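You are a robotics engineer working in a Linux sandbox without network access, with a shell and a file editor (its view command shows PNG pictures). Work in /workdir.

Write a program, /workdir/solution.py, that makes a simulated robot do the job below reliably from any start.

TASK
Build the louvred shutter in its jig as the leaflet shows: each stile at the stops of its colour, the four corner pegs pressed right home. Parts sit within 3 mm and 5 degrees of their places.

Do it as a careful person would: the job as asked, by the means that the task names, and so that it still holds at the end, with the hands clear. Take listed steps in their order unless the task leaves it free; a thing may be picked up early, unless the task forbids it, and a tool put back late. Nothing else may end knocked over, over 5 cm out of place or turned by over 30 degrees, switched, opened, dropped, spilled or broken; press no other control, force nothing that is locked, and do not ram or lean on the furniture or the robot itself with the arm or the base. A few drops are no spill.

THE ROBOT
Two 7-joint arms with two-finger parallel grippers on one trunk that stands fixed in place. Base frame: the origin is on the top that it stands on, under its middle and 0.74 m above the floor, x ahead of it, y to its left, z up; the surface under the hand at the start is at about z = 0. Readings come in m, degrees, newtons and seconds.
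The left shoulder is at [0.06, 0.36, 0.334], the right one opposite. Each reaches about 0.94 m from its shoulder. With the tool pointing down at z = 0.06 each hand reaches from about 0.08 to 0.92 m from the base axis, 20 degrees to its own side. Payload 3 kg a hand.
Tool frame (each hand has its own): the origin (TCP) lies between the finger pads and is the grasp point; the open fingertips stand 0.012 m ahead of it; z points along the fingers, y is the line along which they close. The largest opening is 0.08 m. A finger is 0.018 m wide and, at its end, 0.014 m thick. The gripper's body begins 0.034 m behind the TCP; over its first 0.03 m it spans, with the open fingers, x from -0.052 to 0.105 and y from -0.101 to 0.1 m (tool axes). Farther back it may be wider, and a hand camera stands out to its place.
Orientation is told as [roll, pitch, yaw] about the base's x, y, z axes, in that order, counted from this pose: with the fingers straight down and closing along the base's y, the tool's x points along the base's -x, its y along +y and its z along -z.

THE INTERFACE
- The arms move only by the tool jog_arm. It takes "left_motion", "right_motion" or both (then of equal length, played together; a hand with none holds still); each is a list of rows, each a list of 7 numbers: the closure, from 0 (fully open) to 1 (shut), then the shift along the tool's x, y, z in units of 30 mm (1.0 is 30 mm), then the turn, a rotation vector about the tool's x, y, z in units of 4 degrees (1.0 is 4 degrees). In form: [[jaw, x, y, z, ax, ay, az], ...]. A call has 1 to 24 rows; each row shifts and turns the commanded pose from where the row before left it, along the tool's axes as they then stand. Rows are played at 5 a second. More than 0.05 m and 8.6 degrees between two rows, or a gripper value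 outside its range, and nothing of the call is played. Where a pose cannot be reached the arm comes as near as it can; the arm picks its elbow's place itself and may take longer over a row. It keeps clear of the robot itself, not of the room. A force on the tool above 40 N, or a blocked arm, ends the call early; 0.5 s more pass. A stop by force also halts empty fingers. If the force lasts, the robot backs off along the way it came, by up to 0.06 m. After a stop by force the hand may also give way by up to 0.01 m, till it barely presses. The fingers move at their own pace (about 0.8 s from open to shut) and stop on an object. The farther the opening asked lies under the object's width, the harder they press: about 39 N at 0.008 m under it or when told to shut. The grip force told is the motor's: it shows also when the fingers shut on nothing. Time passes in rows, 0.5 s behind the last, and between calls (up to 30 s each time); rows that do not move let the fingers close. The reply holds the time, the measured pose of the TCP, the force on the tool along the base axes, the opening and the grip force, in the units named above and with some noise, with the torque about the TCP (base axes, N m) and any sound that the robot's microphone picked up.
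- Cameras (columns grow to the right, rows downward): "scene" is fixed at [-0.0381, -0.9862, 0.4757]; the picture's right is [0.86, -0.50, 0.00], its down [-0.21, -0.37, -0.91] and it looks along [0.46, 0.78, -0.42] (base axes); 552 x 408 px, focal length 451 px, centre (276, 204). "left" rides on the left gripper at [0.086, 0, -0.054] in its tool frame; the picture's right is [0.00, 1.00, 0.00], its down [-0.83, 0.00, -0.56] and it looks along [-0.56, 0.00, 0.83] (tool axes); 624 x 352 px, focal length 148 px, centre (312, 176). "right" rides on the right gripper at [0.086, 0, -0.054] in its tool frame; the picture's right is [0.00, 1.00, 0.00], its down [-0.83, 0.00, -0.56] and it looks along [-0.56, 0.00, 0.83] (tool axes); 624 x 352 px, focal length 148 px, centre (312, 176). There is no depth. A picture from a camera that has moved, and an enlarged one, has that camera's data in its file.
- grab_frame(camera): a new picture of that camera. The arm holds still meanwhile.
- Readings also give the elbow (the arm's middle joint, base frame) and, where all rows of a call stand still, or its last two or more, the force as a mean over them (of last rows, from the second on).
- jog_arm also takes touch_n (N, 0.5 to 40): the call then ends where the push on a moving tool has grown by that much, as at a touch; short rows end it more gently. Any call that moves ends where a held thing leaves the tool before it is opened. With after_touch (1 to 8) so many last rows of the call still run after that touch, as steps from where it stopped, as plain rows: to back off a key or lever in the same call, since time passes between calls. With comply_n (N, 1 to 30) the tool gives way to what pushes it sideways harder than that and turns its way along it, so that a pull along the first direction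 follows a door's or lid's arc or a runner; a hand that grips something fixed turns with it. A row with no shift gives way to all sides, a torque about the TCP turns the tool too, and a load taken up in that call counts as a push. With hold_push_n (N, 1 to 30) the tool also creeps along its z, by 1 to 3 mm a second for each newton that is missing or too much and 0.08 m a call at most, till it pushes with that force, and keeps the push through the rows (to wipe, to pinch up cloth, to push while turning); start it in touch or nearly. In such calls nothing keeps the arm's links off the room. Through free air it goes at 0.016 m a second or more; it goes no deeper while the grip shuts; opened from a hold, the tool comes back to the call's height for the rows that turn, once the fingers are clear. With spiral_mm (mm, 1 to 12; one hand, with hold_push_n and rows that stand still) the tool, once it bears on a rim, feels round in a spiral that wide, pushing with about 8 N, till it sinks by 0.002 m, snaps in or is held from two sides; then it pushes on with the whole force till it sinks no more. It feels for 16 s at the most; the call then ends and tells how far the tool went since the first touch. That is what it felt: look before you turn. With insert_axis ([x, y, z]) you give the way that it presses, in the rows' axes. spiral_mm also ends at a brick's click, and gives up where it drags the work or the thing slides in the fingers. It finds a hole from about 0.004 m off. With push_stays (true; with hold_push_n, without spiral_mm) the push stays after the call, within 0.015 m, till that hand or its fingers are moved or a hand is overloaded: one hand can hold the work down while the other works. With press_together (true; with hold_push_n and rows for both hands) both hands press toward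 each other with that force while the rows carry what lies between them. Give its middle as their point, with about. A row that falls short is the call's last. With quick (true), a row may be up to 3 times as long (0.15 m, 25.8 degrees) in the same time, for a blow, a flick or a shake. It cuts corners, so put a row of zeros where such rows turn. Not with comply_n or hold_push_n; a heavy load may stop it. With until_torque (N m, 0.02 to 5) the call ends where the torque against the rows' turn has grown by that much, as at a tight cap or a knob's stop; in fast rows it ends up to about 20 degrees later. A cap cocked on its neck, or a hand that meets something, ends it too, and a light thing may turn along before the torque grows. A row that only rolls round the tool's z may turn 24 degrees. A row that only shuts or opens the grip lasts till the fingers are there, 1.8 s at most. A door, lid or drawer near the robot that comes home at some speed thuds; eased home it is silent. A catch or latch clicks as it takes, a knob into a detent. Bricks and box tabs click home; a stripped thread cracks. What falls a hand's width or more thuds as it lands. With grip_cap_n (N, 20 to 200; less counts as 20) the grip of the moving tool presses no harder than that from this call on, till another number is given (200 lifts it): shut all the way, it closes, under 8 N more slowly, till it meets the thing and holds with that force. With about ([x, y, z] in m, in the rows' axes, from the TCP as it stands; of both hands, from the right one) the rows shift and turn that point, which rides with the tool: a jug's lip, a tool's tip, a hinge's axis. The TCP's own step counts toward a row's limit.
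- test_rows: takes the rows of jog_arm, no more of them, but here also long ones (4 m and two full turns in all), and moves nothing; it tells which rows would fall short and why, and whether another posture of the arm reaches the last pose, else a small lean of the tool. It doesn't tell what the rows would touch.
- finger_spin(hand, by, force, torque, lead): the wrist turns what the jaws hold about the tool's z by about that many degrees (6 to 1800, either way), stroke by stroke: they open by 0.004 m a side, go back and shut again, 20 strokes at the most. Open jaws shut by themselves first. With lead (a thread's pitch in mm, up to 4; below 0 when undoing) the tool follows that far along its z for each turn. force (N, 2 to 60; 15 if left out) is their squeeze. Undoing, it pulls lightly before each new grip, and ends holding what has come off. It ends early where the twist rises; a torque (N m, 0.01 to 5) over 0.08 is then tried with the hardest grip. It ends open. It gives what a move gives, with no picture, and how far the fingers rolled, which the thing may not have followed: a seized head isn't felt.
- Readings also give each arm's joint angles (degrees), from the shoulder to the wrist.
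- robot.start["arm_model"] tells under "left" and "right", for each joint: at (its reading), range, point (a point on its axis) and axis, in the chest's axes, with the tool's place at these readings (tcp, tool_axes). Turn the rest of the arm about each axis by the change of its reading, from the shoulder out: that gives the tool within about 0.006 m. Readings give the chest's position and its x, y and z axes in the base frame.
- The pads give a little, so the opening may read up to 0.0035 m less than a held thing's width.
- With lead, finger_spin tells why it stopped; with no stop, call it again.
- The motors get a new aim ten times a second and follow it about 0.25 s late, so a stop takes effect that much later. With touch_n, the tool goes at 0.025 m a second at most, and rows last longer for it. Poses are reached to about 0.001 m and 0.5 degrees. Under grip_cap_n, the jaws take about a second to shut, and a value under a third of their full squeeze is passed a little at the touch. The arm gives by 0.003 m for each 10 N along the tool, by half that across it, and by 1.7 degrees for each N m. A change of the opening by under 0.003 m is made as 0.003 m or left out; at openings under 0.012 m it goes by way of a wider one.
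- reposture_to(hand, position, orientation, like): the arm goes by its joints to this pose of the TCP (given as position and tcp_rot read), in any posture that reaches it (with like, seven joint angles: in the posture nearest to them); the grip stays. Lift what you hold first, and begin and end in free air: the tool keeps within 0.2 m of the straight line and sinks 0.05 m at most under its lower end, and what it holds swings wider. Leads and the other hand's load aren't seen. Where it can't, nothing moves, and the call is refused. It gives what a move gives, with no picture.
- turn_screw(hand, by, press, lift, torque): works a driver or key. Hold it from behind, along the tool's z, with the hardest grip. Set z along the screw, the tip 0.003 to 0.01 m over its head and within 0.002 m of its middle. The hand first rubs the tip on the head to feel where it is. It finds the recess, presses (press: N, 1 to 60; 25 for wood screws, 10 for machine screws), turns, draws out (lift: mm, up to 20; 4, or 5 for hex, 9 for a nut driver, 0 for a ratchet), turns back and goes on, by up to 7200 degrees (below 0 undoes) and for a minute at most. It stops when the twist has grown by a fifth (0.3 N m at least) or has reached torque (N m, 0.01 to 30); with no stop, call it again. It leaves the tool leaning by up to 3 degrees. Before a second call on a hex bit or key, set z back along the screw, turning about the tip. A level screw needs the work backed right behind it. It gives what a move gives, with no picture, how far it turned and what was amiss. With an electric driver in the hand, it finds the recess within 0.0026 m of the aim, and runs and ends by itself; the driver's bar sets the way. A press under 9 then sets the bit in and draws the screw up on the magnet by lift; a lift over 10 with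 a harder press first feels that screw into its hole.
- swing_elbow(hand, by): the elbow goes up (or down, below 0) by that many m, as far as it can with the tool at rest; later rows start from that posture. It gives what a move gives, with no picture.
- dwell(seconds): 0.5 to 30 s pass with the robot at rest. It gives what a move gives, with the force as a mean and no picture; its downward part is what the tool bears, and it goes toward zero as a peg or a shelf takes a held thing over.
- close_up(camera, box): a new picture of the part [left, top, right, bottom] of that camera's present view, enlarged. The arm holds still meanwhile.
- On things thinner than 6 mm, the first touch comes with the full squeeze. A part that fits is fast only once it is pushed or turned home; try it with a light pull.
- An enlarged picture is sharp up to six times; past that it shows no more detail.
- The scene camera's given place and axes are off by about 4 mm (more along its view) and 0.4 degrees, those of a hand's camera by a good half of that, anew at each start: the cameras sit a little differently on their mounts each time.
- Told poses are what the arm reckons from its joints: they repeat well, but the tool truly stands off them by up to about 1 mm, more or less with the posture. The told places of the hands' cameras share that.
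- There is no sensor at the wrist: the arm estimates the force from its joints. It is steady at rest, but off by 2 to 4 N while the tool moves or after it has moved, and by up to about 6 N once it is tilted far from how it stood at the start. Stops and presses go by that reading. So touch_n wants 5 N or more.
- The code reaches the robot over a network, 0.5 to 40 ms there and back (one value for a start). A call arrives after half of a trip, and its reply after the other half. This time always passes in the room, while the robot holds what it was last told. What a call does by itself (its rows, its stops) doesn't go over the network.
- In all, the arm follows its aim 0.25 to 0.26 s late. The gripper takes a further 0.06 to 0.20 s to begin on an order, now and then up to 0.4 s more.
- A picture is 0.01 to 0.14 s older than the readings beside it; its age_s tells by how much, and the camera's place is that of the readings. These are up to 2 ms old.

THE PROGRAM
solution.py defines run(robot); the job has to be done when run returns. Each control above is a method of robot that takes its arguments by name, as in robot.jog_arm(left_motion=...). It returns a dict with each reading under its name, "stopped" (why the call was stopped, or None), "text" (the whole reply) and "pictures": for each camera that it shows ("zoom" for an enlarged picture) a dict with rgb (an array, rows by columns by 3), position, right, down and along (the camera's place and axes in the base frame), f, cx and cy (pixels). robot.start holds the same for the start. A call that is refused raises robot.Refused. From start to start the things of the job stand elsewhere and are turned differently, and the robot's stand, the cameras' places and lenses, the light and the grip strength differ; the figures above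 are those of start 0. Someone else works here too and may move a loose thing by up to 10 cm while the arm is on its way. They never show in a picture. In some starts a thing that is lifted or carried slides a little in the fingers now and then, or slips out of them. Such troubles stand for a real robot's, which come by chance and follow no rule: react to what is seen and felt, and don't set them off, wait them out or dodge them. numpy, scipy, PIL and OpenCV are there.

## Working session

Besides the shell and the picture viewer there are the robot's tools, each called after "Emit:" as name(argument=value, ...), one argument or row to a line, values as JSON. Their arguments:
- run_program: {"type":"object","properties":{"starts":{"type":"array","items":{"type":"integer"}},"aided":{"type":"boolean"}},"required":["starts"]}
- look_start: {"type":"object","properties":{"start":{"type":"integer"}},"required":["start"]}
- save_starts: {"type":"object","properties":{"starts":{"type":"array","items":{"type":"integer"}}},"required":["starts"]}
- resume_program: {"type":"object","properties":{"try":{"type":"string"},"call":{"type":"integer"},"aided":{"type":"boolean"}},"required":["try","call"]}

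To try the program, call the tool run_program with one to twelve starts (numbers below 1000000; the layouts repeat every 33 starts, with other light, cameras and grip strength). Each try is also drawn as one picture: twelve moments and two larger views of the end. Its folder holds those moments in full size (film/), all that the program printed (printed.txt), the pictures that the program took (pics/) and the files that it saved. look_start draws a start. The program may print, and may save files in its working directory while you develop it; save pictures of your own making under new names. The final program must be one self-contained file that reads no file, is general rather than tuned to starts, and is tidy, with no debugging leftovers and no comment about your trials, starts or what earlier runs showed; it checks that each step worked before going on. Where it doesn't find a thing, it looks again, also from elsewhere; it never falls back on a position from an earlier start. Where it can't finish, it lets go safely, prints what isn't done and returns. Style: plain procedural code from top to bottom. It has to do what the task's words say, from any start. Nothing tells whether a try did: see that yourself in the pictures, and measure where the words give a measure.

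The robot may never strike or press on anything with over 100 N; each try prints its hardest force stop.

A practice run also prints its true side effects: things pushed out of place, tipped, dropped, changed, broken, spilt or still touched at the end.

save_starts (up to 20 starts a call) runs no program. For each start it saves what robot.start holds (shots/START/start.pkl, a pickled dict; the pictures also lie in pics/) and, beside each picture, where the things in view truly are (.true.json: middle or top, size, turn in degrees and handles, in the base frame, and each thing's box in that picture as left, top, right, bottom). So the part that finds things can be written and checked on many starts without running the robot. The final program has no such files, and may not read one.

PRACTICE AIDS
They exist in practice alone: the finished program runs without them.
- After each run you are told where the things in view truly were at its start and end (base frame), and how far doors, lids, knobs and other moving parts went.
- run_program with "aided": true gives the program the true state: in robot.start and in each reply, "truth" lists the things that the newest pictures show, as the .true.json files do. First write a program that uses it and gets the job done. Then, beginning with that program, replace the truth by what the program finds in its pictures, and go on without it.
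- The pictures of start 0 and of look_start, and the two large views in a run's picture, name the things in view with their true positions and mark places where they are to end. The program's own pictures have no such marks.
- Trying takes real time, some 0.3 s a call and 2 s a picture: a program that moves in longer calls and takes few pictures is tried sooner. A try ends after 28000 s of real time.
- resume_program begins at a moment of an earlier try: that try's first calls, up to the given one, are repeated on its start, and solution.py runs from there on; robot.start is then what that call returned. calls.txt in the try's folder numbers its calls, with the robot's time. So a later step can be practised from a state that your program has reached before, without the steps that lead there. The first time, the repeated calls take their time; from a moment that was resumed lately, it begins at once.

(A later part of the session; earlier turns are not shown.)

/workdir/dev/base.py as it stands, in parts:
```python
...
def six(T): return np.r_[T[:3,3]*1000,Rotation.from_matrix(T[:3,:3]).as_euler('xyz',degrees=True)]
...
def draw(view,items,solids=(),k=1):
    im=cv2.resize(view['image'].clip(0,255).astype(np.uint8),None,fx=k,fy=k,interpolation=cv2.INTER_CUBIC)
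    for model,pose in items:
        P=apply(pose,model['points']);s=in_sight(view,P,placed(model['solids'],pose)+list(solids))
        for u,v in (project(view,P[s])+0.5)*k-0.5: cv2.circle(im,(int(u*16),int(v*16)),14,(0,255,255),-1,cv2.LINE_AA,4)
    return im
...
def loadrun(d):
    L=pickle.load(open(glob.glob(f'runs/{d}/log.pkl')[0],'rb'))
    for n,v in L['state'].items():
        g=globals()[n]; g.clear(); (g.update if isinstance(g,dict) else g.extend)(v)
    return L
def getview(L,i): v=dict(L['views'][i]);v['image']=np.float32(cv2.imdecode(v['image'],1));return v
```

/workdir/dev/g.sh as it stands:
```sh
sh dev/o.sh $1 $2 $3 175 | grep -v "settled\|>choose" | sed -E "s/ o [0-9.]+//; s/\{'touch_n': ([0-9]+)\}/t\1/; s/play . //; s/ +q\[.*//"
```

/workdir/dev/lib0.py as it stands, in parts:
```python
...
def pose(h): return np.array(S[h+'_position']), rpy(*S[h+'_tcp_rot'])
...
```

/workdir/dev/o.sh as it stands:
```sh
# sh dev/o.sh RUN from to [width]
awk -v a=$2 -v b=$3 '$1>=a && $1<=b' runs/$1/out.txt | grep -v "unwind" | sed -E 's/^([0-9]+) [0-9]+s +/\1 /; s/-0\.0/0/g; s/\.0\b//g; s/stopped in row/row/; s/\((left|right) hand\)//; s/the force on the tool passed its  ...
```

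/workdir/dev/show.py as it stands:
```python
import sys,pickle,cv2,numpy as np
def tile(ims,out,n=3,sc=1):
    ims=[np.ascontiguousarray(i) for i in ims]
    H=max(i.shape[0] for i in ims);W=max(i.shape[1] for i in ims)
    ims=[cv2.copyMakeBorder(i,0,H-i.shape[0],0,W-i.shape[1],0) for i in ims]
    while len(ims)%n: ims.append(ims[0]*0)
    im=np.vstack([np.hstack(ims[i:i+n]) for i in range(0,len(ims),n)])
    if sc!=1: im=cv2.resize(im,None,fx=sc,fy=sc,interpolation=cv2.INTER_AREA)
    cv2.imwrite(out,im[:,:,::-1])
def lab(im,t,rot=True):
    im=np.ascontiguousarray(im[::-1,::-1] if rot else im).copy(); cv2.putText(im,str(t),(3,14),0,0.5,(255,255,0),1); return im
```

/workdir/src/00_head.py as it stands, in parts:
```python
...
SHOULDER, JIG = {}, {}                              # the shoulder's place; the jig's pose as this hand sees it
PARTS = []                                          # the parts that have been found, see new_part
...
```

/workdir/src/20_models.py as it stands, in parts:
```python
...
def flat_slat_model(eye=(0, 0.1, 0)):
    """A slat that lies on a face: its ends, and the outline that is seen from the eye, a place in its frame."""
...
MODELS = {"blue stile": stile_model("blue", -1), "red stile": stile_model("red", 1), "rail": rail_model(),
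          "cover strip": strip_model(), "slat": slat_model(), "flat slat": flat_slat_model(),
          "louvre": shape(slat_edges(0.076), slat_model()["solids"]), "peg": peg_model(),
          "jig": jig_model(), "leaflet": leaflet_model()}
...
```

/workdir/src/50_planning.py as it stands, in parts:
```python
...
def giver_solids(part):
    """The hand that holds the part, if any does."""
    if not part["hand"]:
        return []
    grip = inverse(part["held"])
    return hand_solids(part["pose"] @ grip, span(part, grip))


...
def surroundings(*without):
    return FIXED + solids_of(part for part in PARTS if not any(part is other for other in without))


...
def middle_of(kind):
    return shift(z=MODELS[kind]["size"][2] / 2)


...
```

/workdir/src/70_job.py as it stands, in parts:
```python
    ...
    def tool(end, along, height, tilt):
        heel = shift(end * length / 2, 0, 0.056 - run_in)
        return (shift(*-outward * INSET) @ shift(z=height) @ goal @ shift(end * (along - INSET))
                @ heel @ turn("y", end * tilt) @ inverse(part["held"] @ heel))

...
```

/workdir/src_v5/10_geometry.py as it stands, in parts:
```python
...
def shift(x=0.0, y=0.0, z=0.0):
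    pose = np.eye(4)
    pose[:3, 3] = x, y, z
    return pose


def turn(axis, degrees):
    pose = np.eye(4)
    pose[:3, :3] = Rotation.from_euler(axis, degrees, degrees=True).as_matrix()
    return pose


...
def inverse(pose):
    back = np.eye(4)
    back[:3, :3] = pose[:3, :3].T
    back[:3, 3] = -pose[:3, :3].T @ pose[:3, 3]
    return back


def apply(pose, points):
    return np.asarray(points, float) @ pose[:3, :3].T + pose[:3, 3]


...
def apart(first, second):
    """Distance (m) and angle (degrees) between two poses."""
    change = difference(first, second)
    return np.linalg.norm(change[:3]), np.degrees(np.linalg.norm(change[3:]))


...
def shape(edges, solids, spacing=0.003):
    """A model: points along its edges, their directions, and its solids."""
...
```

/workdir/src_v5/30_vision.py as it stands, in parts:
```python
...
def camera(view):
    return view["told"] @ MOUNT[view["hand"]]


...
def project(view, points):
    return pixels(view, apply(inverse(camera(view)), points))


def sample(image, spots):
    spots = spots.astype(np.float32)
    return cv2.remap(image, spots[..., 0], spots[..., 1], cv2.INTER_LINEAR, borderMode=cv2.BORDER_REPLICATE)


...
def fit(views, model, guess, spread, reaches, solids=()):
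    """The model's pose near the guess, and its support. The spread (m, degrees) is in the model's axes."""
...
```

```bash
cd /workdir && cat > dev/t14.py <<'P'
exec(open('dev/base.py').read())
import re,sys
ims=[];want={40:(262,344,373,496),35:(471,493),43:(397,429),37:(265,)}
for s in (43,40,35,37):
    L=loadrun(f'031_start{s}')
    for i in map(int,re.findall(r'SIDEVIEW (\d+)',open(f'runs/031_start{s}/out.txt').read())):
        v=getview(L,i);PARTS[:]=v['parts'];part=[p for p in PARTS if p['hand']][0];hand=part['hand']
        v['told']=JIG[hand]@inverse(JIG[v['hand']])@v['told']
        solids=surroundings(part)+giver_solids(part);tool=part['pose']@inverse(part['held']);res=[];t=time.time()
        for pv,z in itertools.product((0,-3,3,-6,6,-10,10),(0,-0.004)):
            g=tool@turn('y',pv)@inverse(tool)@part['pose']@shift(z=z)
            res.append(fit([v],MODELS['flat slat'],g,(0.005,0,0.005,0,5,0),(0.004,0.0025,0.0015,0.0007),solids))
        k=int(np.argmax([r[1] for r in res]));pose,b=res[k];M=middle_of('slat')
        c=(pose@M)[:3,3];tr=min((t for t in v['truth'] if 'slat' in t['name']),key=lambda t:np.linalg.norm(t['centre']-c))
        ct=apply(shift(0.335,0.03)@inverse(JIG[hand]),c)
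        print(s,i,hand[0],six(inverse(part['pose']@M)@pose@M)[[0,2,4]],'k',k,'b %.2f first %.2f'%(b,res[0][1]),'true-fit',(tr['centre']-ct)*1000,'h',round(1000*np.diff(tr['foot_top_z'])[0]),'%.1fs'%(time.time()-t))
        if i in want[s]: ims.append(lab(draw(v,[(flat_slat_model(apply(inverse(pose),camera(v)[:3,3])),pose)],solids),f'{s} {i}'))
tile(ims,'v/a.png',3,0.85)
P
python3 dev/t14.py
```

```text
43 248 r [ 0.12 -0.4   0.32] k 2 b 0.91 first 0.90 true-fit [ 1.57 -0.32  0.59] h 31 0.4s
43 277 r [-0.09 -0.95 -0.16] k 4 b 0.82 first 0.54 true-fit [0.59 0.47 0.91] h 31 0.4s
43 303 r [ 0.1  -1.52 -0.32] k 4 b 0.88 first 0.65 true-fit [-0.21 -0.31  1.84] h 31 0.4s
43 348 r [-0.45 -0.85 -0.15] k 1 b 0.91 first 0.75 true-fit [ 0.53 -0.58  0.59] h 31 0.4s
43 373 r [-1.23 -0.38  0.16] k 0 b 0.73 first 0.73 true-fit [0.41 0.6  0.12] h 32 0.4s
43 397 r [-1.01 -3.28 -0.41] k 0 b 0.69 first 0.69 true-fit [ 0.04 -0.17  0.35] h 30 0.4s
43 429 r [-0.47 -1.28 -1.03] k 7 b 0.75 first 0.54 true-fit [-0.26 -0.39  1.26] h 31 0.4s
40 236 r [ 0.82 -0.62  0.01] k 0 b 0.85 first 0.85 true-fit [-0.36 -0.63  0.95] h 32 0.4s
40 262 r [ 0.94 -5.47  0.01] k 1 b 0.94 first 0.90 true-fit [-0.05 -0.61  0.75] h 30 0.4s
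40 291 r [-0.13 -5.69 -0.19] k 0 b 0.50 first 0.50 true-fit [-0.16 -0.34  1.12] h 31 0.4s
40 317 r [-0.68 -0.72  0.03] k 0 b 0.99 first 0.99 true-fit [-0.25 -0.34  0.66] h 30 0.4s
40 344 r [ 1.05 -0.61 -0.01] k 1 b 0.91 first 0.60 true-fit [-0.14 -0.13  1.02] h 31 0.4s
40 373 r [ 0.03 -4.53  0.19] k 7 b 0.62 first 0.54 true-fit [-0.28 -0.02  0.63] h 32 0.4s
40 396 r [-2.62 -3.87  8.82] k 8 b 0.66 first 0.18 true-fit [ 0.36 -0.04  0.23] h 57 0.4s
40 419 r [3.   3.7  0.29] k 0 b 0.38 first 0.38 true-fit [  2.43   4.48 -12.2 ] h 63 0.4s
40 424 r [  4.9   -8.77 -11.07] k 11 b 0.58 first 0.17 true-fit [ 0.41 -0.31 -0.06] h 63 0.4s
40 496 l [ 5.48  1.04 -1.03] k 4 b 1.00 first 0.04 true-fit [-0.37  0.91 -0.07] h 32 0.3s
40 524 l [ 0.88 -9.49  1.72] k 3 b 0.42 first 0.12 true-fit [-5.8  -3.63 10.55] h 51 0.3s
40 583 l [-5.78  1.04 -0.21] k 4 b 0.92 first 0.08 true-fit [ 0.58  1.09 -1.39] h 33 0.3s
40 670 r [ 0.71 -0.19  0.06] k 1 b 0.83 first 0.82 true-fit [ 0.02 -0.32  0.37] h 31 0.4s
40 695 r [ 0.29 -0.34 -0.2 ] k 3 b 0.71 first 0.62 true-fit [ 0.01 -0.64  0.78] h 30 0.4s
35 283 r [-0.43 -0.66  0.15] k 9 b 0.69 first 0.62 true-fit [-0.07 -0.3   1.48] h 31 0.4s
35 311 r [ 0.97 -1.31 -0.31] k 1 b 0.96 first 0.69 true-fit [-0.23 -0.05  0.81] h 31 0.4s
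35 338 r [-0.15 -1.18 -0.24] k 0 b 0.50 first 0.50 true-fit [-0.26 -0.46  1.6 ] h 31 0.4s
35 378 r [-0.26 -1.49  0.01] k 0 b 0.96 first 0.96 true-fit [-0.2  -0.06  1.51] h 32 0.4s
35 419 r [-1.33 -0.45  0.21] k 0 b 0.54 first 0.54 true-fit [-0.37 -0.01  0.74] h 31 0.4s
35 446 r [ 0.58 -0.96 -0.85] k 6 b 0.58 first 0.54 true-fit [-0.71 -0.22  0.41] h 31 0.4s
35 471 r [ 0.06 -5.24  0.47] k 3 b 0.54 first 0.50 true-fit [-0.97 -0.1   1.45] h 31 0.4s
35 493 r [ 0.62 -5.15 -5.45] k 7 b 0.77 first 0.23 true-fit [-0.09 -0.72  0.3 ] h 45 0.4s
35 498 r [ 0.42 -5.43 -5.34] k 3 b 0.54 first 0.34 true-fit [-0.71 -0.6   0.47] h 45 0.4s
35 519 r [  4.93  -2.42 -13.3 ] k 10 b 0.54 first 0.13 true-fit [-0.15 -0.06  0.38] h 67 0.4s
35 524 r [  4.04  -2.32 -13.28] k 10 b 0.62 first 0.18 true-fit [0.16 0.1  0.79] h 67 0.4s
35 562 r [ 0.28 -0.56 -0.25] k 1 b 0.62 first 0.58 true-fit [0.02 0.09 0.77] h 31 0.4s
37 265 r [-0.12  0.06 -0.09] k 6 b 0.90 first 0.85 true-fit [ 0.64 -0.24  0.3 ] h 31 0.4s
37 290 r [ 0.47 -0.17 -0.14] k 1 b 0.96 first 0.88 true-fit [-0.08 -0.35  0.95] h 31 0.4s
37 312 r [0.01 0.   0.01] k 3 b 0.93 first 0.87 true-fit [ 0.12 -0.97  0.35] h 32 0.4s
37 335 r [ 0.35  0.13 -0.07] k 1 b 0.92 first 0.61 true-fit [-0.39 -0.35  0.07] h 31 0.4s
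37 363 r [-0.15  0.32 -0.2 ] k 0 b 0.77 first 0.77 true-fit [ 0.19 -0.2   0.78] h 31 0.4s
37 390 r [0.07 0.61 0.55] k 4 b 0.70 first 0.65 true-fit [-0.57 -0.19  0.6 ] h 31 0.4s
37 416 r [ 0.35  0.49 -0.13] k 6 b 0.79 first 0.76 true-fit [ 0.18 -0.25  0.39] h 30 0.4s
```

View /workdir/v/a.png

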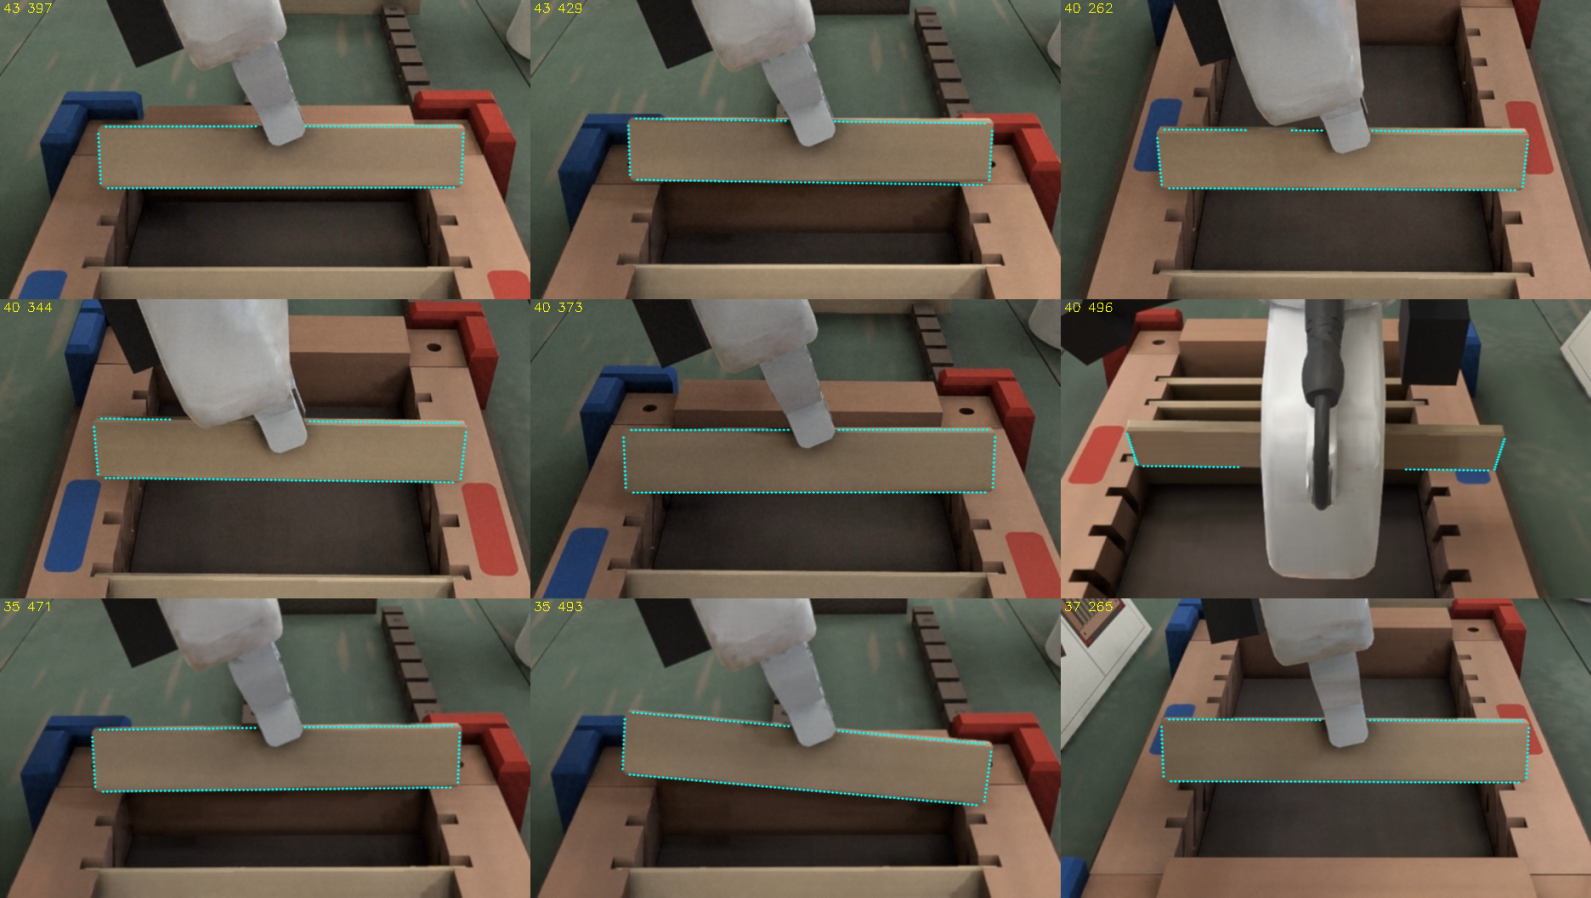

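```bash
cd /workdir && cat > dev/t15.py <<'P'
exec(open('dev/base.py').read())
import re,sys
ims=[]
for s,ids in ((40,(262,291,344)),(35,(338,419,471)),(43,(303,429)),(37,(265,390))):
    L=loadrun(f'031_start{s}')
    for i in ids:
        v=getview(L,i);PARTS[:]=v['parts'];part=[p for p in PARTS if p['hand']][0];hand=part['hand']
        v['told']=JIG[hand]@inverse(JIG[v['hand']])@v['told']
        solids=surroundings(part)+giver_solids(part)
        pose,b=max((fit([v],MODELS['flat slat'],part['pose']@shift(z=z),(0.005,0,0.005,0,5,0),(0.004,0.0025,0.0015,0.0007),solids) for z in (0,-.004)),key=lambda r:r[1])
        xs=np.r_[np.arange(-0.094,-0.06,0.0002),np.arange(0.06,0.094,0.0002)];zs=np.arange(0.037,-0.006,-0.0002)
        P=np.stack(np.broadcast_arrays(xs[None],0.003,zs[:,None]),-1)
        im=sample(v['image'],project(v,apply(pose,P))).clip(0,255).astype(np.uint8)
        for z in (0,0.03): im[np.argmin(abs(zs-z)),::6]=(0,255,255)
        for x in (-.087,.087): im[::6,np.argmin(abs(xs-x))]=(0,255,255)
        ims.append(lab(im,f'{s} {i} {b:.2f}'))
        prof=sample(v['image'],project(v,apply(pose,P)))[:,60:160].mean(1);d=np.linalg.norm(prof[4:]-prof[:-4],axis=1)
        print(s,i,[(round(zs[j+2]*1000,1),int(d[j])) for j in range(1,len(d)-1) if d[j]>5 and d[j]>d[j-1] and d[j]>=d[j+1]])
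tile(ims,'v/a.png',5,1)
P
python3 dev/t15.py | sed 's/np.float64//g'
```

```text
40 262 [((34.2), 16), ((33.2), 135), ((31.6), 58), ((29.6), 27), ((1.0), 52)]
40 291 [((35.2), 19), ((33.0), 123), ((31.6), 43), ((29.6), 33), ((5.4), 5), ((3.4), 6), ((1.0), 48)]
40 344 [((32.8), 68), ((31.4), 12), ((29.4), 45), ((1.8), 41), ((0.8), 41)]
35 338 [((33.0), 79), ((31.4), 38), ((29.4), 40), ((1.0), 49)]
35 419 [((34.0), 17), ((31.0), 29), ((28.4), 14), ((0.4), 12), ((-1.0), 43)]
35 471 [((35.2), 16), ((32.2), 5), ((30.6), 110), ((28.2), 38), ((0.6), 33), ((-0.4), 24), ((-0.8), 23)]
43 303 [((33.0), 79), ((29.4), 53), ((1.0), 65)]
43 429 [((35.6), 7), ((34.0), 21), ((31.8), 138), ((30.6), 18), ((29.2), 50), ((1.8), 32), ((0.4), 36), ((-1.0), 15)]
37 265 [((31.4), 68), ((30.6), 18), ((29.0), 37), ((0.4), 55), ((-1.6), 6), ((-3.4), 44)]
37 390 [((36.2), 21), ((32.0), 162), ((30.6), 9), ((29.2), 46), ((1.8), 34), ((0.6), 56), ((-2.0), 5), ((-4.0), 36)]
```

View /workdir/v/a.png

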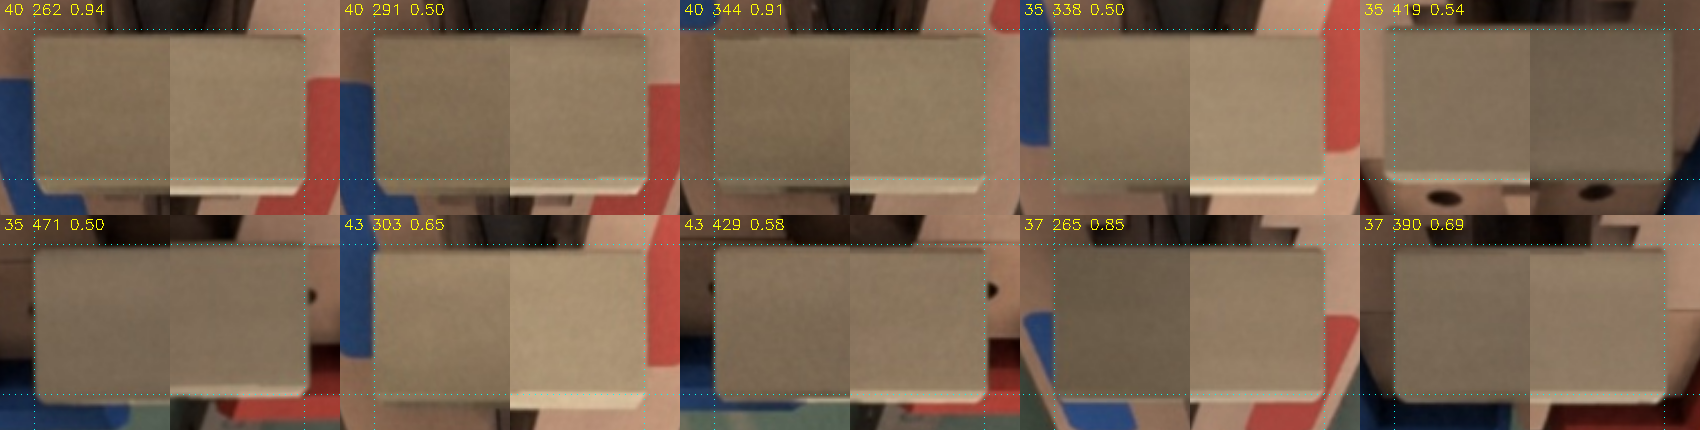

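```bash
cd /workdir && cat dev/show.py; python3 - <<'P'
import cv2,numpy as np
im=cv2.imread('/workdir/v/a.png');print(im.shape);print(im[:215:8,250].sum(1))
P
```

```text
import sys,pickle,cv2,numpy as np
def tile(ims,out,n=3,sc=1):
    ims=[np.ascontiguousarray(i) for i in ims]
    H=max(i.shape[0] for i in ims);W=max(i.shape[1] for i in ims)
    ims=[cv2.copyMakeBorder(i,0,H-i.shape[0],0,W-i.shape[1],0) for i in ims]
    while len(ims)%n: ims.append(ims[0]*0)
    im=np.vstack([np.hstack(ims[i:i+n]) for i in range(0,len(ims),n)])
    if sc!=1: im=cv2.resize(im,None,fx=sc,fy=sc,interpolation=cv2.INTER_AREA)
    cv2.imwrite(out,im[:,:,::-1])
def lab(im,t,rot=True):
    im=np.ascontiguousarray(im[::-1,::-1] if rot else im).copy(); cv2.putText(im,str(t),(3,14),0,0.5,(255,255,0),1); return im
(430, 1700, 3)
[123 144 237 319 338 354 371 377 387 384 374 377 381 372 365 371 363 366
 369 363 369 369 380 427 549 371 377]
```

```bash
cd /workdir && cat > dev/t14.py <<'P'
exec(open('dev/base.py').read())
import re,sys
def face_model(eye=(0,0.1,0)):
    y=np.sign(eye[1])*0.00304
    edges=[((-0.085,a,z),(0.085,a,z)) for a,z in ((y,0.0006),(y,0.029),(-0.85*y,0.03))]
    edges+=[((x,y,0.002),(x,y,0.028)) for x in (-0.087,0.087)]
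    return dict(shape(edges,[],0.002),outline=face_model,size=(0.174,0.006,0.03))
for s in (43,40,35,37):
    L=loadrun(f'031_start{s}')
    for i in map(int,re.findall(r'SIDEVIEW (\d+)',open(f'runs/031_start{s}/out.txt').read())):
        v=getview(L,i);PARTS[:]=v['parts'];part=[p for p in PARTS if p['hand']][0];hand=part['hand']
        v['told']=JIG[hand]@inverse(JIG[v['hand']])@v['told']
        tool=part['pose']@inverse(part['held']);solids=surroundings(part)+giver_solids(part)[:-1];out=[]
        for model in MODELS['slat'],face_model():
            res=[];M=middle_of('slat')
            for pv,x,z in itertools.product((0,-3,3,-6,6,-9,9,-12,12),(0,-.005,.005),(0,-0.005)):
                g=tool@turn('y',pv)@inverse(tool)@part['pose']@shift(x,0,z)
                res.append(fit([v],model,g,(0.005,0,0.005,0,5,0),(0.004,0.0025,0.0015,0.0007),solids))
            k=int(np.argmax([r[1] for r in res]));pose,b=res[k]
            wrong=max([r[1] for r in res if apart(r[0],pose)[0]>0.0015 or apart(r[0],pose)[1]>1],default=0)
            c=(pose@M)[:3,3];tr=min((t for t in v['truth'] if 'slat' in t['name']),key=lambda t:np.linalg.norm(t['centre']-c))
            ct=apply(shift(0.335,0.03)@inverse(JIG[hand]),c);e=(tr['centre']-ct)*1000;d=six(inverse(part['pose']@M)@pose@M)
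            out.append('z%5.1f p%5.1f b %.2f w %.2f ex%5.1f ez%5.1f'%(d[2],d[4],b,wrong,e[0],e[2]))
        print(s,i,hand[0],' | '.join(out))
P
python3 dev/t14.py
```

```text
43 248 r z -0.9 p  0.4 b 0.64 w 0.31 ex  1.6 ez  1.0 | z -0.5 p  0.5 b 0.70 w 0.58 ex  1.5 ez  0.7
43 277 r z -0.7 p  0.1 b 0.66 w 0.50 ex  0.6 ez  0.6 | z -0.5 p -0.4 b 0.93 w 0.47 ex  0.6 ez  0.5
43 303 r z -1.2 p  0.1 b 0.64 w 0.50 ex  0.1 ez  1.5 | z -1.0 p -0.3 b 0.92 w 0.38 ex -0.2 ez  1.3
43 348 r z -0.2 p  0.0 b 0.80 w 0.58 ex  0.7 ez -0.0 | z -0.3 p -0.0 b 0.93 w 0.39 ex  0.7 ez  0.0
43 373 r z -0.7 p  0.5 b 0.54 w 0.51 ex  0.4 ez  0.5 | z -0.8 p -0.1 b 0.85 w 0.45 ex  0.4 ez  0.5
43 397 r z -3.8 p -0.5 b 0.56 w 0.39 ex  0.1 ez  0.8 | z -2.9 p -0.2 b 0.73 w 0.49 ex  0.1 ez -0.0
43 429 r z -1.2 p -0.1 b 0.55 w 0.35 ex -0.3 ez  1.2 | z -0.8 p -0.3 b 0.69 w 0.59 ex -0.3 ez  0.8
40 236 r z -1.1 p  0.0 b 0.58 w 0.27 ex -0.4 ez  1.4 | z -0.7 p  0.1 b 0.79 w 0.47 ex -0.4 ez  1.0
40 262 r z -4.5 p  0.1 b 0.64 w 0.50 ex -0.0 ez -0.2 | z -4.8 p  0.0 b 0.94 w 0.44 ex -0.0 ez  0.1
40 291 r z -4.6 p  1.0 b 0.51 w 0.50 ex  0.0 ez  0.1 | z -4.2 p -1.1 b 0.54 w 0.43 ex -0.1 ez -0.3
40 317 r z -0.4 p -0.5 b 0.75 w 0.74 ex -0.2 ez  0.4 | z -0.1 p  0.0 b 0.99 w 0.51 ex -0.2 ez  0.1
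40 344 r z  0.1 p -0.1 b 0.74 w 0.56 ex -0.1 ez  0.4 | z -0.0 p  0.1 b 0.88 w 0.45 ex -0.1 ez  0.5
40 373 r z -5.0 p  0.3 b 0.56 w 0.56 ex -0.3 ez  1.1 | z -4.6 p  0.3 b 0.73 w 0.30 ex -0.3 ez  0.7
40 396 r z -4.6 p  9.3 b 0.52 w 0.43 ex  0.4 ez  0.9 | z -3.9 p  9.5 b 0.74 w 0.55 ex  0.4 ez  0.3
40 419 r z -9.1 p-11.4 b 0.55 w 0.49 ex  0.1 ez -0.2 | z -8.4 p-12.5 b 0.57 w 0.41 ex  0.2 ez -0.9
40 424 r z -9.4 p-10.9 b 0.59 w 0.24 ex  0.2 ez  0.5 | z -8.9 p-11.2 b 0.83 w 0.28 ex  0.2 ez  0.1
40 496 l z  2.0 p -1.1 b 0.92 w 0.39 ex -0.3 ez -0.9 | z  1.7 p -1.1 b 0.87 w 0.40 ex -0.3 ez -0.7
40 524 l z  2.4 p -7.4 b 0.92 w 0.67 ex  1.0 ez -0.6 | z  2.1 p -7.4 b 0.76 w 0.57 ex  1.0 ez -0.2
40 583 l z  1.9 p -0.1 b 0.88 w 0.41 ex  0.6 ez -2.2 | z  1.5 p  0.0 b 0.87 w 0.49 ex  0.7 ez -1.8
40 670 r z -0.7 p  0.1 b 0.59 w 0.34 ex  0.0 ez  0.8 | z -0.2 p  0.1 b 0.70 w 0.55 ex  0.0 ez  0.4
40 695 r z -0.7 p  0.1 b 0.53 w 0.36 ex -0.0 ez  1.1 | z -0.0 p  0.5 b 0.72 w 0.48 ex  0.0 ez  0.5
35 283 r z -0.5 p -0.5 b 0.62 w 0.54 ex -0.0 ez  1.4 | z -0.3 p  0.5 b 0.73 w 0.41 ex -0.1 ez  1.2
35 311 r z -0.7 p -0.3 b 0.64 w 0.44 ex -0.5 ez  0.2 | z -0.7 p -0.3 b 0.90 w 0.39 ex -0.3 ez  0.3
35 338 r z -0.8 p  0.2 b 0.68 w 0.54 ex -0.3 ez  1.2 | z -0.7 p -0.3 b 0.50 w 0.36 ex -0.3 ez  1.1
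35 378 r z -1.2 p  0.5 b 0.64 w 0.55 ex -0.2 ez  1.2 | z -0.9 p  0.0 b 0.91 w 0.38 ex -0.2 ez  1.0
35 419 r z -0.6 p -0.3 b 0.60 w 0.29 ex -0.1 ez  0.9 | z -0.9 p -0.7 b 0.56 w 0.50 ex  0.1 ez  1.1
35 446 r z -1.7 p  0.0 b 0.50 w 0.38 ex -0.7 ez  1.1 | z -1.3 p -0.0 b 0.54 w 0.53 ex -0.7 ez  0.7
35 471 r z -5.3 p  1.0 b 0.57 w 0.56 ex -1.0 ez  1.5 | z -5.1 p  0.8 b 0.54 w 0.51 ex -1.0 ez  1.3
35 493 r z -5.7 p -5.4 b 0.59 w 0.55 ex -0.1 ez  0.8 | z -5.1 p -5.2 b 0.75 w 0.45 ex -0.1 ez  0.2
35 498 r z -5.4 p -5.8 b 0.52 w 0.42 ex -0.7 ez  0.5 | z -5.3 p -5.1 b 0.62 w 0.51 ex -0.7 ez  0.4
35 519 r z -2.9 p-13.2 b 0.54 w 0.28 ex -0.3 ez  0.9 | z -2.4 p-13.1 b 0.54 w 0.47 ex -0.1 ez  0.3
35 524 r z -2.8 p-13.2 b 0.53 w 0.28 ex  0.0 ez  1.3 | z -2.1 p-12.9 b 0.62 w 0.39 ex  0.2 ez  0.6
35 562 r z -0.5 p -1.2 b 0.59 w 0.49 ex  0.2 ez  0.7 | z  0.3 p -0.8 b 0.62 w 0.58 ex  0.1 ez -0.0
37 265 r z  0.5 p  0.7 b 0.57 w 0.27 ex  0.6 ez -0.1 | z  0.0 p  0.0 b 0.74 w 0.41 ex  0.6 ez  0.3
37 290 r z  0.1 p  0.4 b 0.69 w 0.57 ex -0.1 ez  0.7 | z  0.4 p -0.1 b 0.94 w 0.36 ex -0.1 ez  0.4
37 312 r z  0.6 p -0.1 b 0.75 w 0.45 ex  0.1 ez -0.2 | z  0.6 p -0.0 b 0.96 w 0.39 ex  0.1 ez -0.2
37 335 r z  0.5 p -0.1 b 0.77 w 0.40 ex -0.4 ez -0.3 | z  0.7 p -0.1 b 0.85 w 0.36 ex -0.4 ez -0.5
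37 363 r z  0.3 p  0.4 b 0.60 w 0.31 ex  0.2 ez  0.8 | z  0.4 p  0.0 b 0.77 w 0.49 ex  0.2 ez  0.7
37 390 r z -0.4 p -0.1 b 0.56 w 0.30 ex -0.6 ez  1.5 | z  0.4 p  0.3 b 0.65 w 0.44 ex -0.6 ez  0.8
37 416 r z  0.0 p -0.1 b 0.48 w 0.36 ex  0.2 ez  0.8 | z  0.5 p  0.0 b 0.70 w 0.46 ex  0.2 ez  0.4
```

```bash
cd /workdir && cat > dev/t14.py <<'P'
exec(open('dev/base.py').read())
import re,sys
def mk(hl):
  def face_model(eye=(0,0.1,0)):
    y=np.sign(eye[1])*0.00304
    edges=[((-0.085,a,z),(0.085,a,z)) for a,z in ((y,0.0004),(y,0.0287),(-0.8*y,0.03))]
    edges+=[((x,y,0.002),(x,y,0.028)) for x in (-hl,hl)]
    return dict(shape(edges,[],0.002),outline=face_model,size=(0.174,0.006,0.03))
  return face_model()
def small(v,k):
    return dict(v,image=cv2.resize(v['image'],None,fx=k,fy=k,interpolation=cv2.INTER_AREA),f=v['f']*k,centre=(v['centre']+.5)*k-.5)
R={}
for s in (43,40,35,37):
    L=loadrun(f'031_start{s}')
    for i in map(int,re.findall(r'SIDEVIEW (\d+)',open(f'runs/031_start{s}/out.txt').read())):
        v0=getview(L,i);PARTS[:]=v0['parts'];part=[p for p in PARTS if p['hand']][0];hand=part['hand']
        v0['told']=JIG[hand]@inverse(JIG[v0['hand']])@v0['told']
        tool=part['pose']@inverse(part['held']);solids=surroundings(part)+giver_solids(part)[:-1];out=[]
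        for hl,k in ((0.087,1),(0.0867,1),(0.0873,1),(0.087,0.75),(0.087,0.625)):
            v=small(v0,k);model=mk(hl);res=[];M=middle_of('slat')
            for pv,x,z in itertools.product((0,-4,4,-8,8,-12,12),(0,-.005,.005),(0,-0.005)):
                g=tool@turn('y',pv)@inverse(tool)@part['pose']@shift(x,0,z)
                res.append(fit([v],model,g,(0.005,0,0.005,0,5,0),(0.004,0.0025,0.0015,0.0007),solids))
            pose,b=max(res,key=lambda r:r[1])
            wrong=max([r[1] for r in res if apart(r[0],pose)[0]>0.002 or apart(r[0],pose)[1]>1.5],default=0)
            c=(pose@M)[:3,3];tr=min((t for t in v['truth'] if 'slat' in t['name']),key=lambda t:np.linalg.norm(t['centre']-c))
            ct=apply(shift(0.335,0.03)@inverse(JIG[hand]),c);e=(tr['centre']-ct)*1000;d=six(inverse(part['pose']@M)@pose@M)
            R.setdefault((hl,k),[]).append([b,b-wrong,e[0],e[2],d[4] if np.diff(tr['foot_top_z'])<0.0335 else np.nan])
for k,r in R.items():
    r=np.array(r);print(k,'mean',np.nanmean(r,0),'sd',np.nanstd(r,0),'min',np.nanmin(r,0),'max',np.nanmax(r,0))
P
python3 dev/t14.py
```

```text
(0.087, 1) mean [0.76 0.39 0.01 0.15 0.02] sd [0.14 0.18 0.48 0.59 0.31] min [ 0.5   0.02 -0.96 -2.07 -1.14] max [0.97 0.67 1.56 1.37 0.65]
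(0.0867, 1) mean [ 0.56  0.2  -0.07  0.14  0.02] sd [0.1  0.1  0.66 0.55 0.31] min [ 0.5   0.02 -1.27 -2.07 -1.13] max [0.93 0.53 2.06 1.11 0.73]
(0.0873, 1) mean [0.81 0.44 0.07 0.14 0.02] sd [0.13 0.17 0.41 0.59 0.32] min [ 0.5   0.   -0.69 -2.06 -1.12] max [0.97 0.68 1.47 1.11 0.91]
(0.087, 0.75) mean [ 0.85  0.45  0.04  0.08 -0.02] sd [0.11 0.17 0.46 0.6  0.34] min [ 0.54  0.02 -0.9  -2.13 -1.13] max [0.97 0.7  1.62 1.13 0.9 ]
(0.087, 0.625) mean [ 0.88  0.42  0.06  0.02 -0.04] sd [0.07 0.13 0.47 0.6  0.33] min [ 0.61  0.16 -0.84 -2.2  -1.1 ] max [0.96 0.64 1.59 1.09 0.86]
```

```bash
cd /workdir && sh dev/o.sh 031_start40 462 532 200 | grep -v "settled\|play . 6 " | sed -E "s/ o [0-9.]+//; s/\{'touch_n': ([0-9]+)\}/t\1/" | cut -c1-175 | head -75
```

```text
462 fit#97 BEST of 6 [457, 460, 462, 450] <slat[346.5 -34.5 38.8 89.9 11.1 178.4],0.6154>
462 <spot_fallen None
462 <search None
462 >choose_grip slat[346.5 -34.5 38.8 89.9 11.1 178.4] [0 -17.3 20.1 35 0 0]
462 <choose_grip <right,[45 10 15 90 0 0],[376.4 -10.6 190 45 -20 180]>
462 >pick  right slat[346.5 -34.5 38.8 89.9 11.1 178.4] [45 10 15 90 0 0]
463 play r 21 [294.1 -18.1 74.3 0 -11.1 -1.6] err (-0.6 0.2 0.9 0 0.2 0.4) F [0.8, 0.1, -0.1]   q[ 55  11  -3 153 -43  12  95]
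465 fit#98 flat slat [464, 465] [339.9 -34.6 38.7 89.9 11.1 178.4] d (-6.7 0 -0.1 0 0 0) sup 0.99
466 play r 7 [290.1 -18.2 60.5 0 -11.1 -1.6] err (-0.1 0.9 0.8 0 0.2 0.4) F [1.3, -0.9, -0.5] t12  
470 play r 21 [294.8 -18.3 36.9 0 -11.1 -1.6] err (-0.4 -0.1 0.7 0 0.2 -0.1) F [0.8, 0.1, 0.6] t6  
471 play r 4 [294.8 -18.3 36.9 0 -11.1 -1.6] err (-0.3 -0.2 0.8 -0.2 -0.2 -0.2) F [1.2, 0.1, 0.5]   
472 play r 11 [285.1 -18.1 86 0 -11.1 -1.6] err (-0.1 0.1 -0.1 -0.2 -0.1 -0.2) F [0, 0.1, -1.8]   
472 <pick True
473 play r 16 [340.1 -7.1 222 45 20 0] err (-0.7 0.4 -0.1 -0.1 -0.5 -0.1) F [-1.3, 0.8, 0]   q[ 30  -8  11 151  77  46 -12]
475 fit#99 flat slat [474, 475] [376.3 -11.7 191.3 44.6 -19.8 -179.7] d (-0.2 0 -0.3 0.1 0.2 0.1) sup 0.50
475 fit#100 flat slat [474, 475] [380.3 -11.8 189.9 44.8 -19.7 -179.8] d (0.3 -0.1 -0.4 0 0.2 0.1) sup 0.88
475 >choose_grip slat[380.3 -11.8 189.9 44.8 -19.7 -179.8] [0 -17.3 20.1 35 0 0]
475 <choose_grip <left,[0 0 32 0 0 180],[0 0 0 0 0 180]>
475 >pick  left slat[380.3 -11.8 189.9 44.8 -19.7 -179.8] [0 0 32 0 0 180]
476 play l 19 [396.1 35.4 234.7 -44.8 19.7 0.2] err (-0.4 0.2 0.6 0.1 0.4 0.2) F [-0.5, 1.1, 0.3]   q[ 20  -5  12 146  68  52 -10]
478 fit#101 slat [477, 478] [381.5 -13.1 190.9 44.7 -19.7 -179.7] d (1.2 -1.3 1 0 0 0) sup 0.59
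478 fit#102 slat [477, 478] [382.9 -13.2 190.4 44.8 -19.7 -179.7] d (-0.9 -1.4 1.7 0 0 0) sup 0.59
478 fit#103 slat [477, 478] [378.8 -13.2 191.8 44.7 -19.7 -179.7] d (2 -1.4 0.7 0 0 0) sup 0.59
478 fit#104 slat [477, 478] [387.4 -13.1 188.8 44.7 -19.7 -179.8] d (0 -1.3 1.4 0 0 0) sup 0.61
478 fit#105 slat [477, 478] [372 -13.2 194.3 44.8 -19.7 -179.8] d (-1.2 -1.3 1.9 0 0 0) sup 0.17
479 play l 8 [399.9 24.3 224.2 -44.7 19.7 0.2] err (-0.8 0 0.7 0.1 0.4 0.2) F [0.5, 0.7, 0.5] t12  
483 play l 9 [394.9 9.5 210.2 -44.7 19.7 0.2] err (0.1 0.8 0.1 -0.2 0.1 -0.3) F [-0.5, 0, -0.6] t12  
484 play l 4 [394.9 9.5 210.2 -44.7 19.7 0.2] err (-0.1 1.5 -0.8 -0.2 -0.2 -0.7) F [-0.5, 2.9, 0.2]   
485 play r 4 [340.1 -7.1 222 45 20 0] err (-1 -0.8 0.5 0 -0.3 0) F [-1, 0.7, 1]   
486 play r 9 [349.8 -35.4 248.6 45 20 0] err (-1.5 0.6 -0.1 0 -0.3 0) F [-0.6, 0.5, 0.5]   
487 play l 11 [406.7 44.7 243.6 -44.7 19.7 0.2] err (0 0.2 0 -0.2 0.1 -0.3) F [-0.4, -0.1, 0.3]   
488 play r 20 [420 -520 320 0 15 0] err (-2.7 -0.1 0.7 -0.1 0 -0.3) F [0.3, -0.8, 0.4]   q[ -9 -18 -12 138  -9  75 -16]
488 <pick True
488 >place  left slat[398.9 21.9 221.9 44.7 -20 -179.4] [0 -17.3 20.1 35 0 0] [0 0 0 0 0 180]
489 play l 19 [335 -23.7 97.5 21 0.6 -0.4] err (-0.2 1.1 0.3 -0.1 0 -0.4) F [1.1, -1.1, -0.8]   q[ 42  20  16 129 -21  52  72]
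489 SIDE poses 2
490 play r 17 [334.5 -181.1 295.2 0 -12 90] err (11.9 -14.7 1.8 -1.6 -0.1 -5.3) F [-0.3, 0, -0.3]  the arm fell short q[ 30 -42  -5 163   7  53 -62]
491 play r 3 [334.5 -181.1 295.2 0 -12 90] err (12.1 -14.8 1.8 -1.6 -0.1 -5.4) F [-0.2, 0, -0.2]  the arm fell short 
491 TRAVELFAIL the arm fell short [334.5 -181.1 295.2 0 -12 90]
491 TRAVELFAIL the arm fell short [334.5 -181.1 295.2 0 -12 90]
493 fit#106 slat [492, 493] [335 -11.2 67.6 -20.9 -0.3 179.1] d (0.2 -0.1 0.1 0 0.2 -0.5) sup 0.19
494 SIDE poses 3
495 play r 7 [359.5 -222.9 256.3 0 -24 90] err (-0.8 -0.2 -0.5 0 0.2 -0.2) F [-0.2, 0.8, 0.1]   
496 SIDEVIEW 496
498 fit#107 slat [497, 498] [360.3 -11.9 67.6 -20.9 -0.3 179.1] d (0.7 0.1 0.1 0 0.2 -0.5) sup 0.46
498 fit#108 blue stile [497, 498] [431.7 30.7 12.3 0 0 -89.9] d (0 0.3 0 0 0 0) sup 0.81
498 fit#109 red stile [497, 498] [237.3 30.3 12.3 -0.1 0 -90] d (-0.4 0.2 -0.2 0 0 -0.1) sup 0.78
499 play l 8 [334 -18.1 83.3 21 0.3 0.2] err (0.3 -0.2 0.6 -0.1 0.3 -0.5) F [2, -0.8, -0.5]   
504 play l 9 [334 -13.1 70.2 21 0.3 0.2] err (0.4 -1.5 3.2 -0.2 0 0.1) F [0.5, -1.4, -0.9] t8 row 8 : TOUCH 
517 play l 12 [334 -23.5 97.3 21 0.3 0.2] err (0 0.1 -0.4 0 0.1 0.1) F [0.1, -0.3, -0.6]   
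517 SIDE poses 2
518 play r 7 [334.4 -181.8 294.4 0 -12 90] err (5.4 -9.8 -9.1 4.9 0.1 -0.4) F [0.1, 0.8, -0.3]  the arm fell short 
519 play r 3 [334.4 -181.8 294.4 0 -12 90] err (5.6 -9.7 -9.1 4.5 0.4 -0.4) F [0.3, 0.8, -0.2]  the arm fell short 
519 TRAVELFAIL the arm fell short [334.4 -181.8 294.4 0 -12 90]
519 TRAVELFAIL the arm fell short [334.4 -181.8 294.4 0 -12 90]
521 fit#110 slat [520, 521] [330.1 -12 67.6 -21.3 -6.8 -177.3] d (-4.5 -0.4 0.9 0 6.8 2.5) sup 0.20
522 SIDE poses 3
524 SIDEVIEW 524
526 fit#111 slat [525, 526] [355 -11.5 67.6 -21.2 -6.9 -177.2] d (-4.5 -0.4 1.1 0 6.8 2.5) sup 0.20
526 <place False
526 >put_down  left slat[359.5 -11.1 66.5 -21 -0.1 -179.8] <[289.4 -212.7 8.3 0 0 -0.2],[289.4 -212.7 8.3 0 0 179.8],[289.4 -246.7 8.3 0 0 -0.2],[289.4 -246.7 8.3 0 0 179.8],[
527 play l 19 [288.6 -314.5 120.6 0 0.3 -0.3] err (68.9 254.1 -21.4 21 0 0.5) F [1.1, -0.1, -0.7]  the arm fell short q[ 43  26  15 120 -21  56  73]
528 play l 17 [288.6 -314.5 120.6 0 0.3 -0.3] err (69 252.7 -21.5 21 0 0.5) F [0.9, 0, -1.1]  the arm fell short q[ 43  26  15 119 -21  56  73]
528 TRAVELFAIL the arm fell short [288.6 -314.5 120.6 0 0.3 -0.3]
528 TRAVELFAIL the arm fell short [288.6 -314.5 120.6 0 0.3 -0.3]
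529 play l 34 [357.6 -61.8 12 21 0.4 0.3] err (0.2 0.5 87.1 0 0 0) F [0.6, -0.3, -1.4] t8 the arm fell short 
529 <put_down None
530 play l 4 [357.8 -61.3 99.1 21 0.4 0.3] err (0 0 0 0 0 0) F [0.5, -0.2, -1.2]   
531 play l 10 [358.1 -75.6 136.4 21 0.4 0.3] err (-0.2 14.3 -37.3 0 0 0) F [0.4, -0.3, -1.2]  the arm fell short 
531 >search  slat[358.3 -49.5 68.8 -21 -0.1 -179.8]
531 >spot_fallen  right slat 0.3583 0495
532 play l 23 [420 520 320 0 15 0] err (0.3 -0.4 0.3 0.1 0.1 -0.1) F [0.6, 0, -0.8]   q[ -2 -18 -18 137 -11  75 -15]
```

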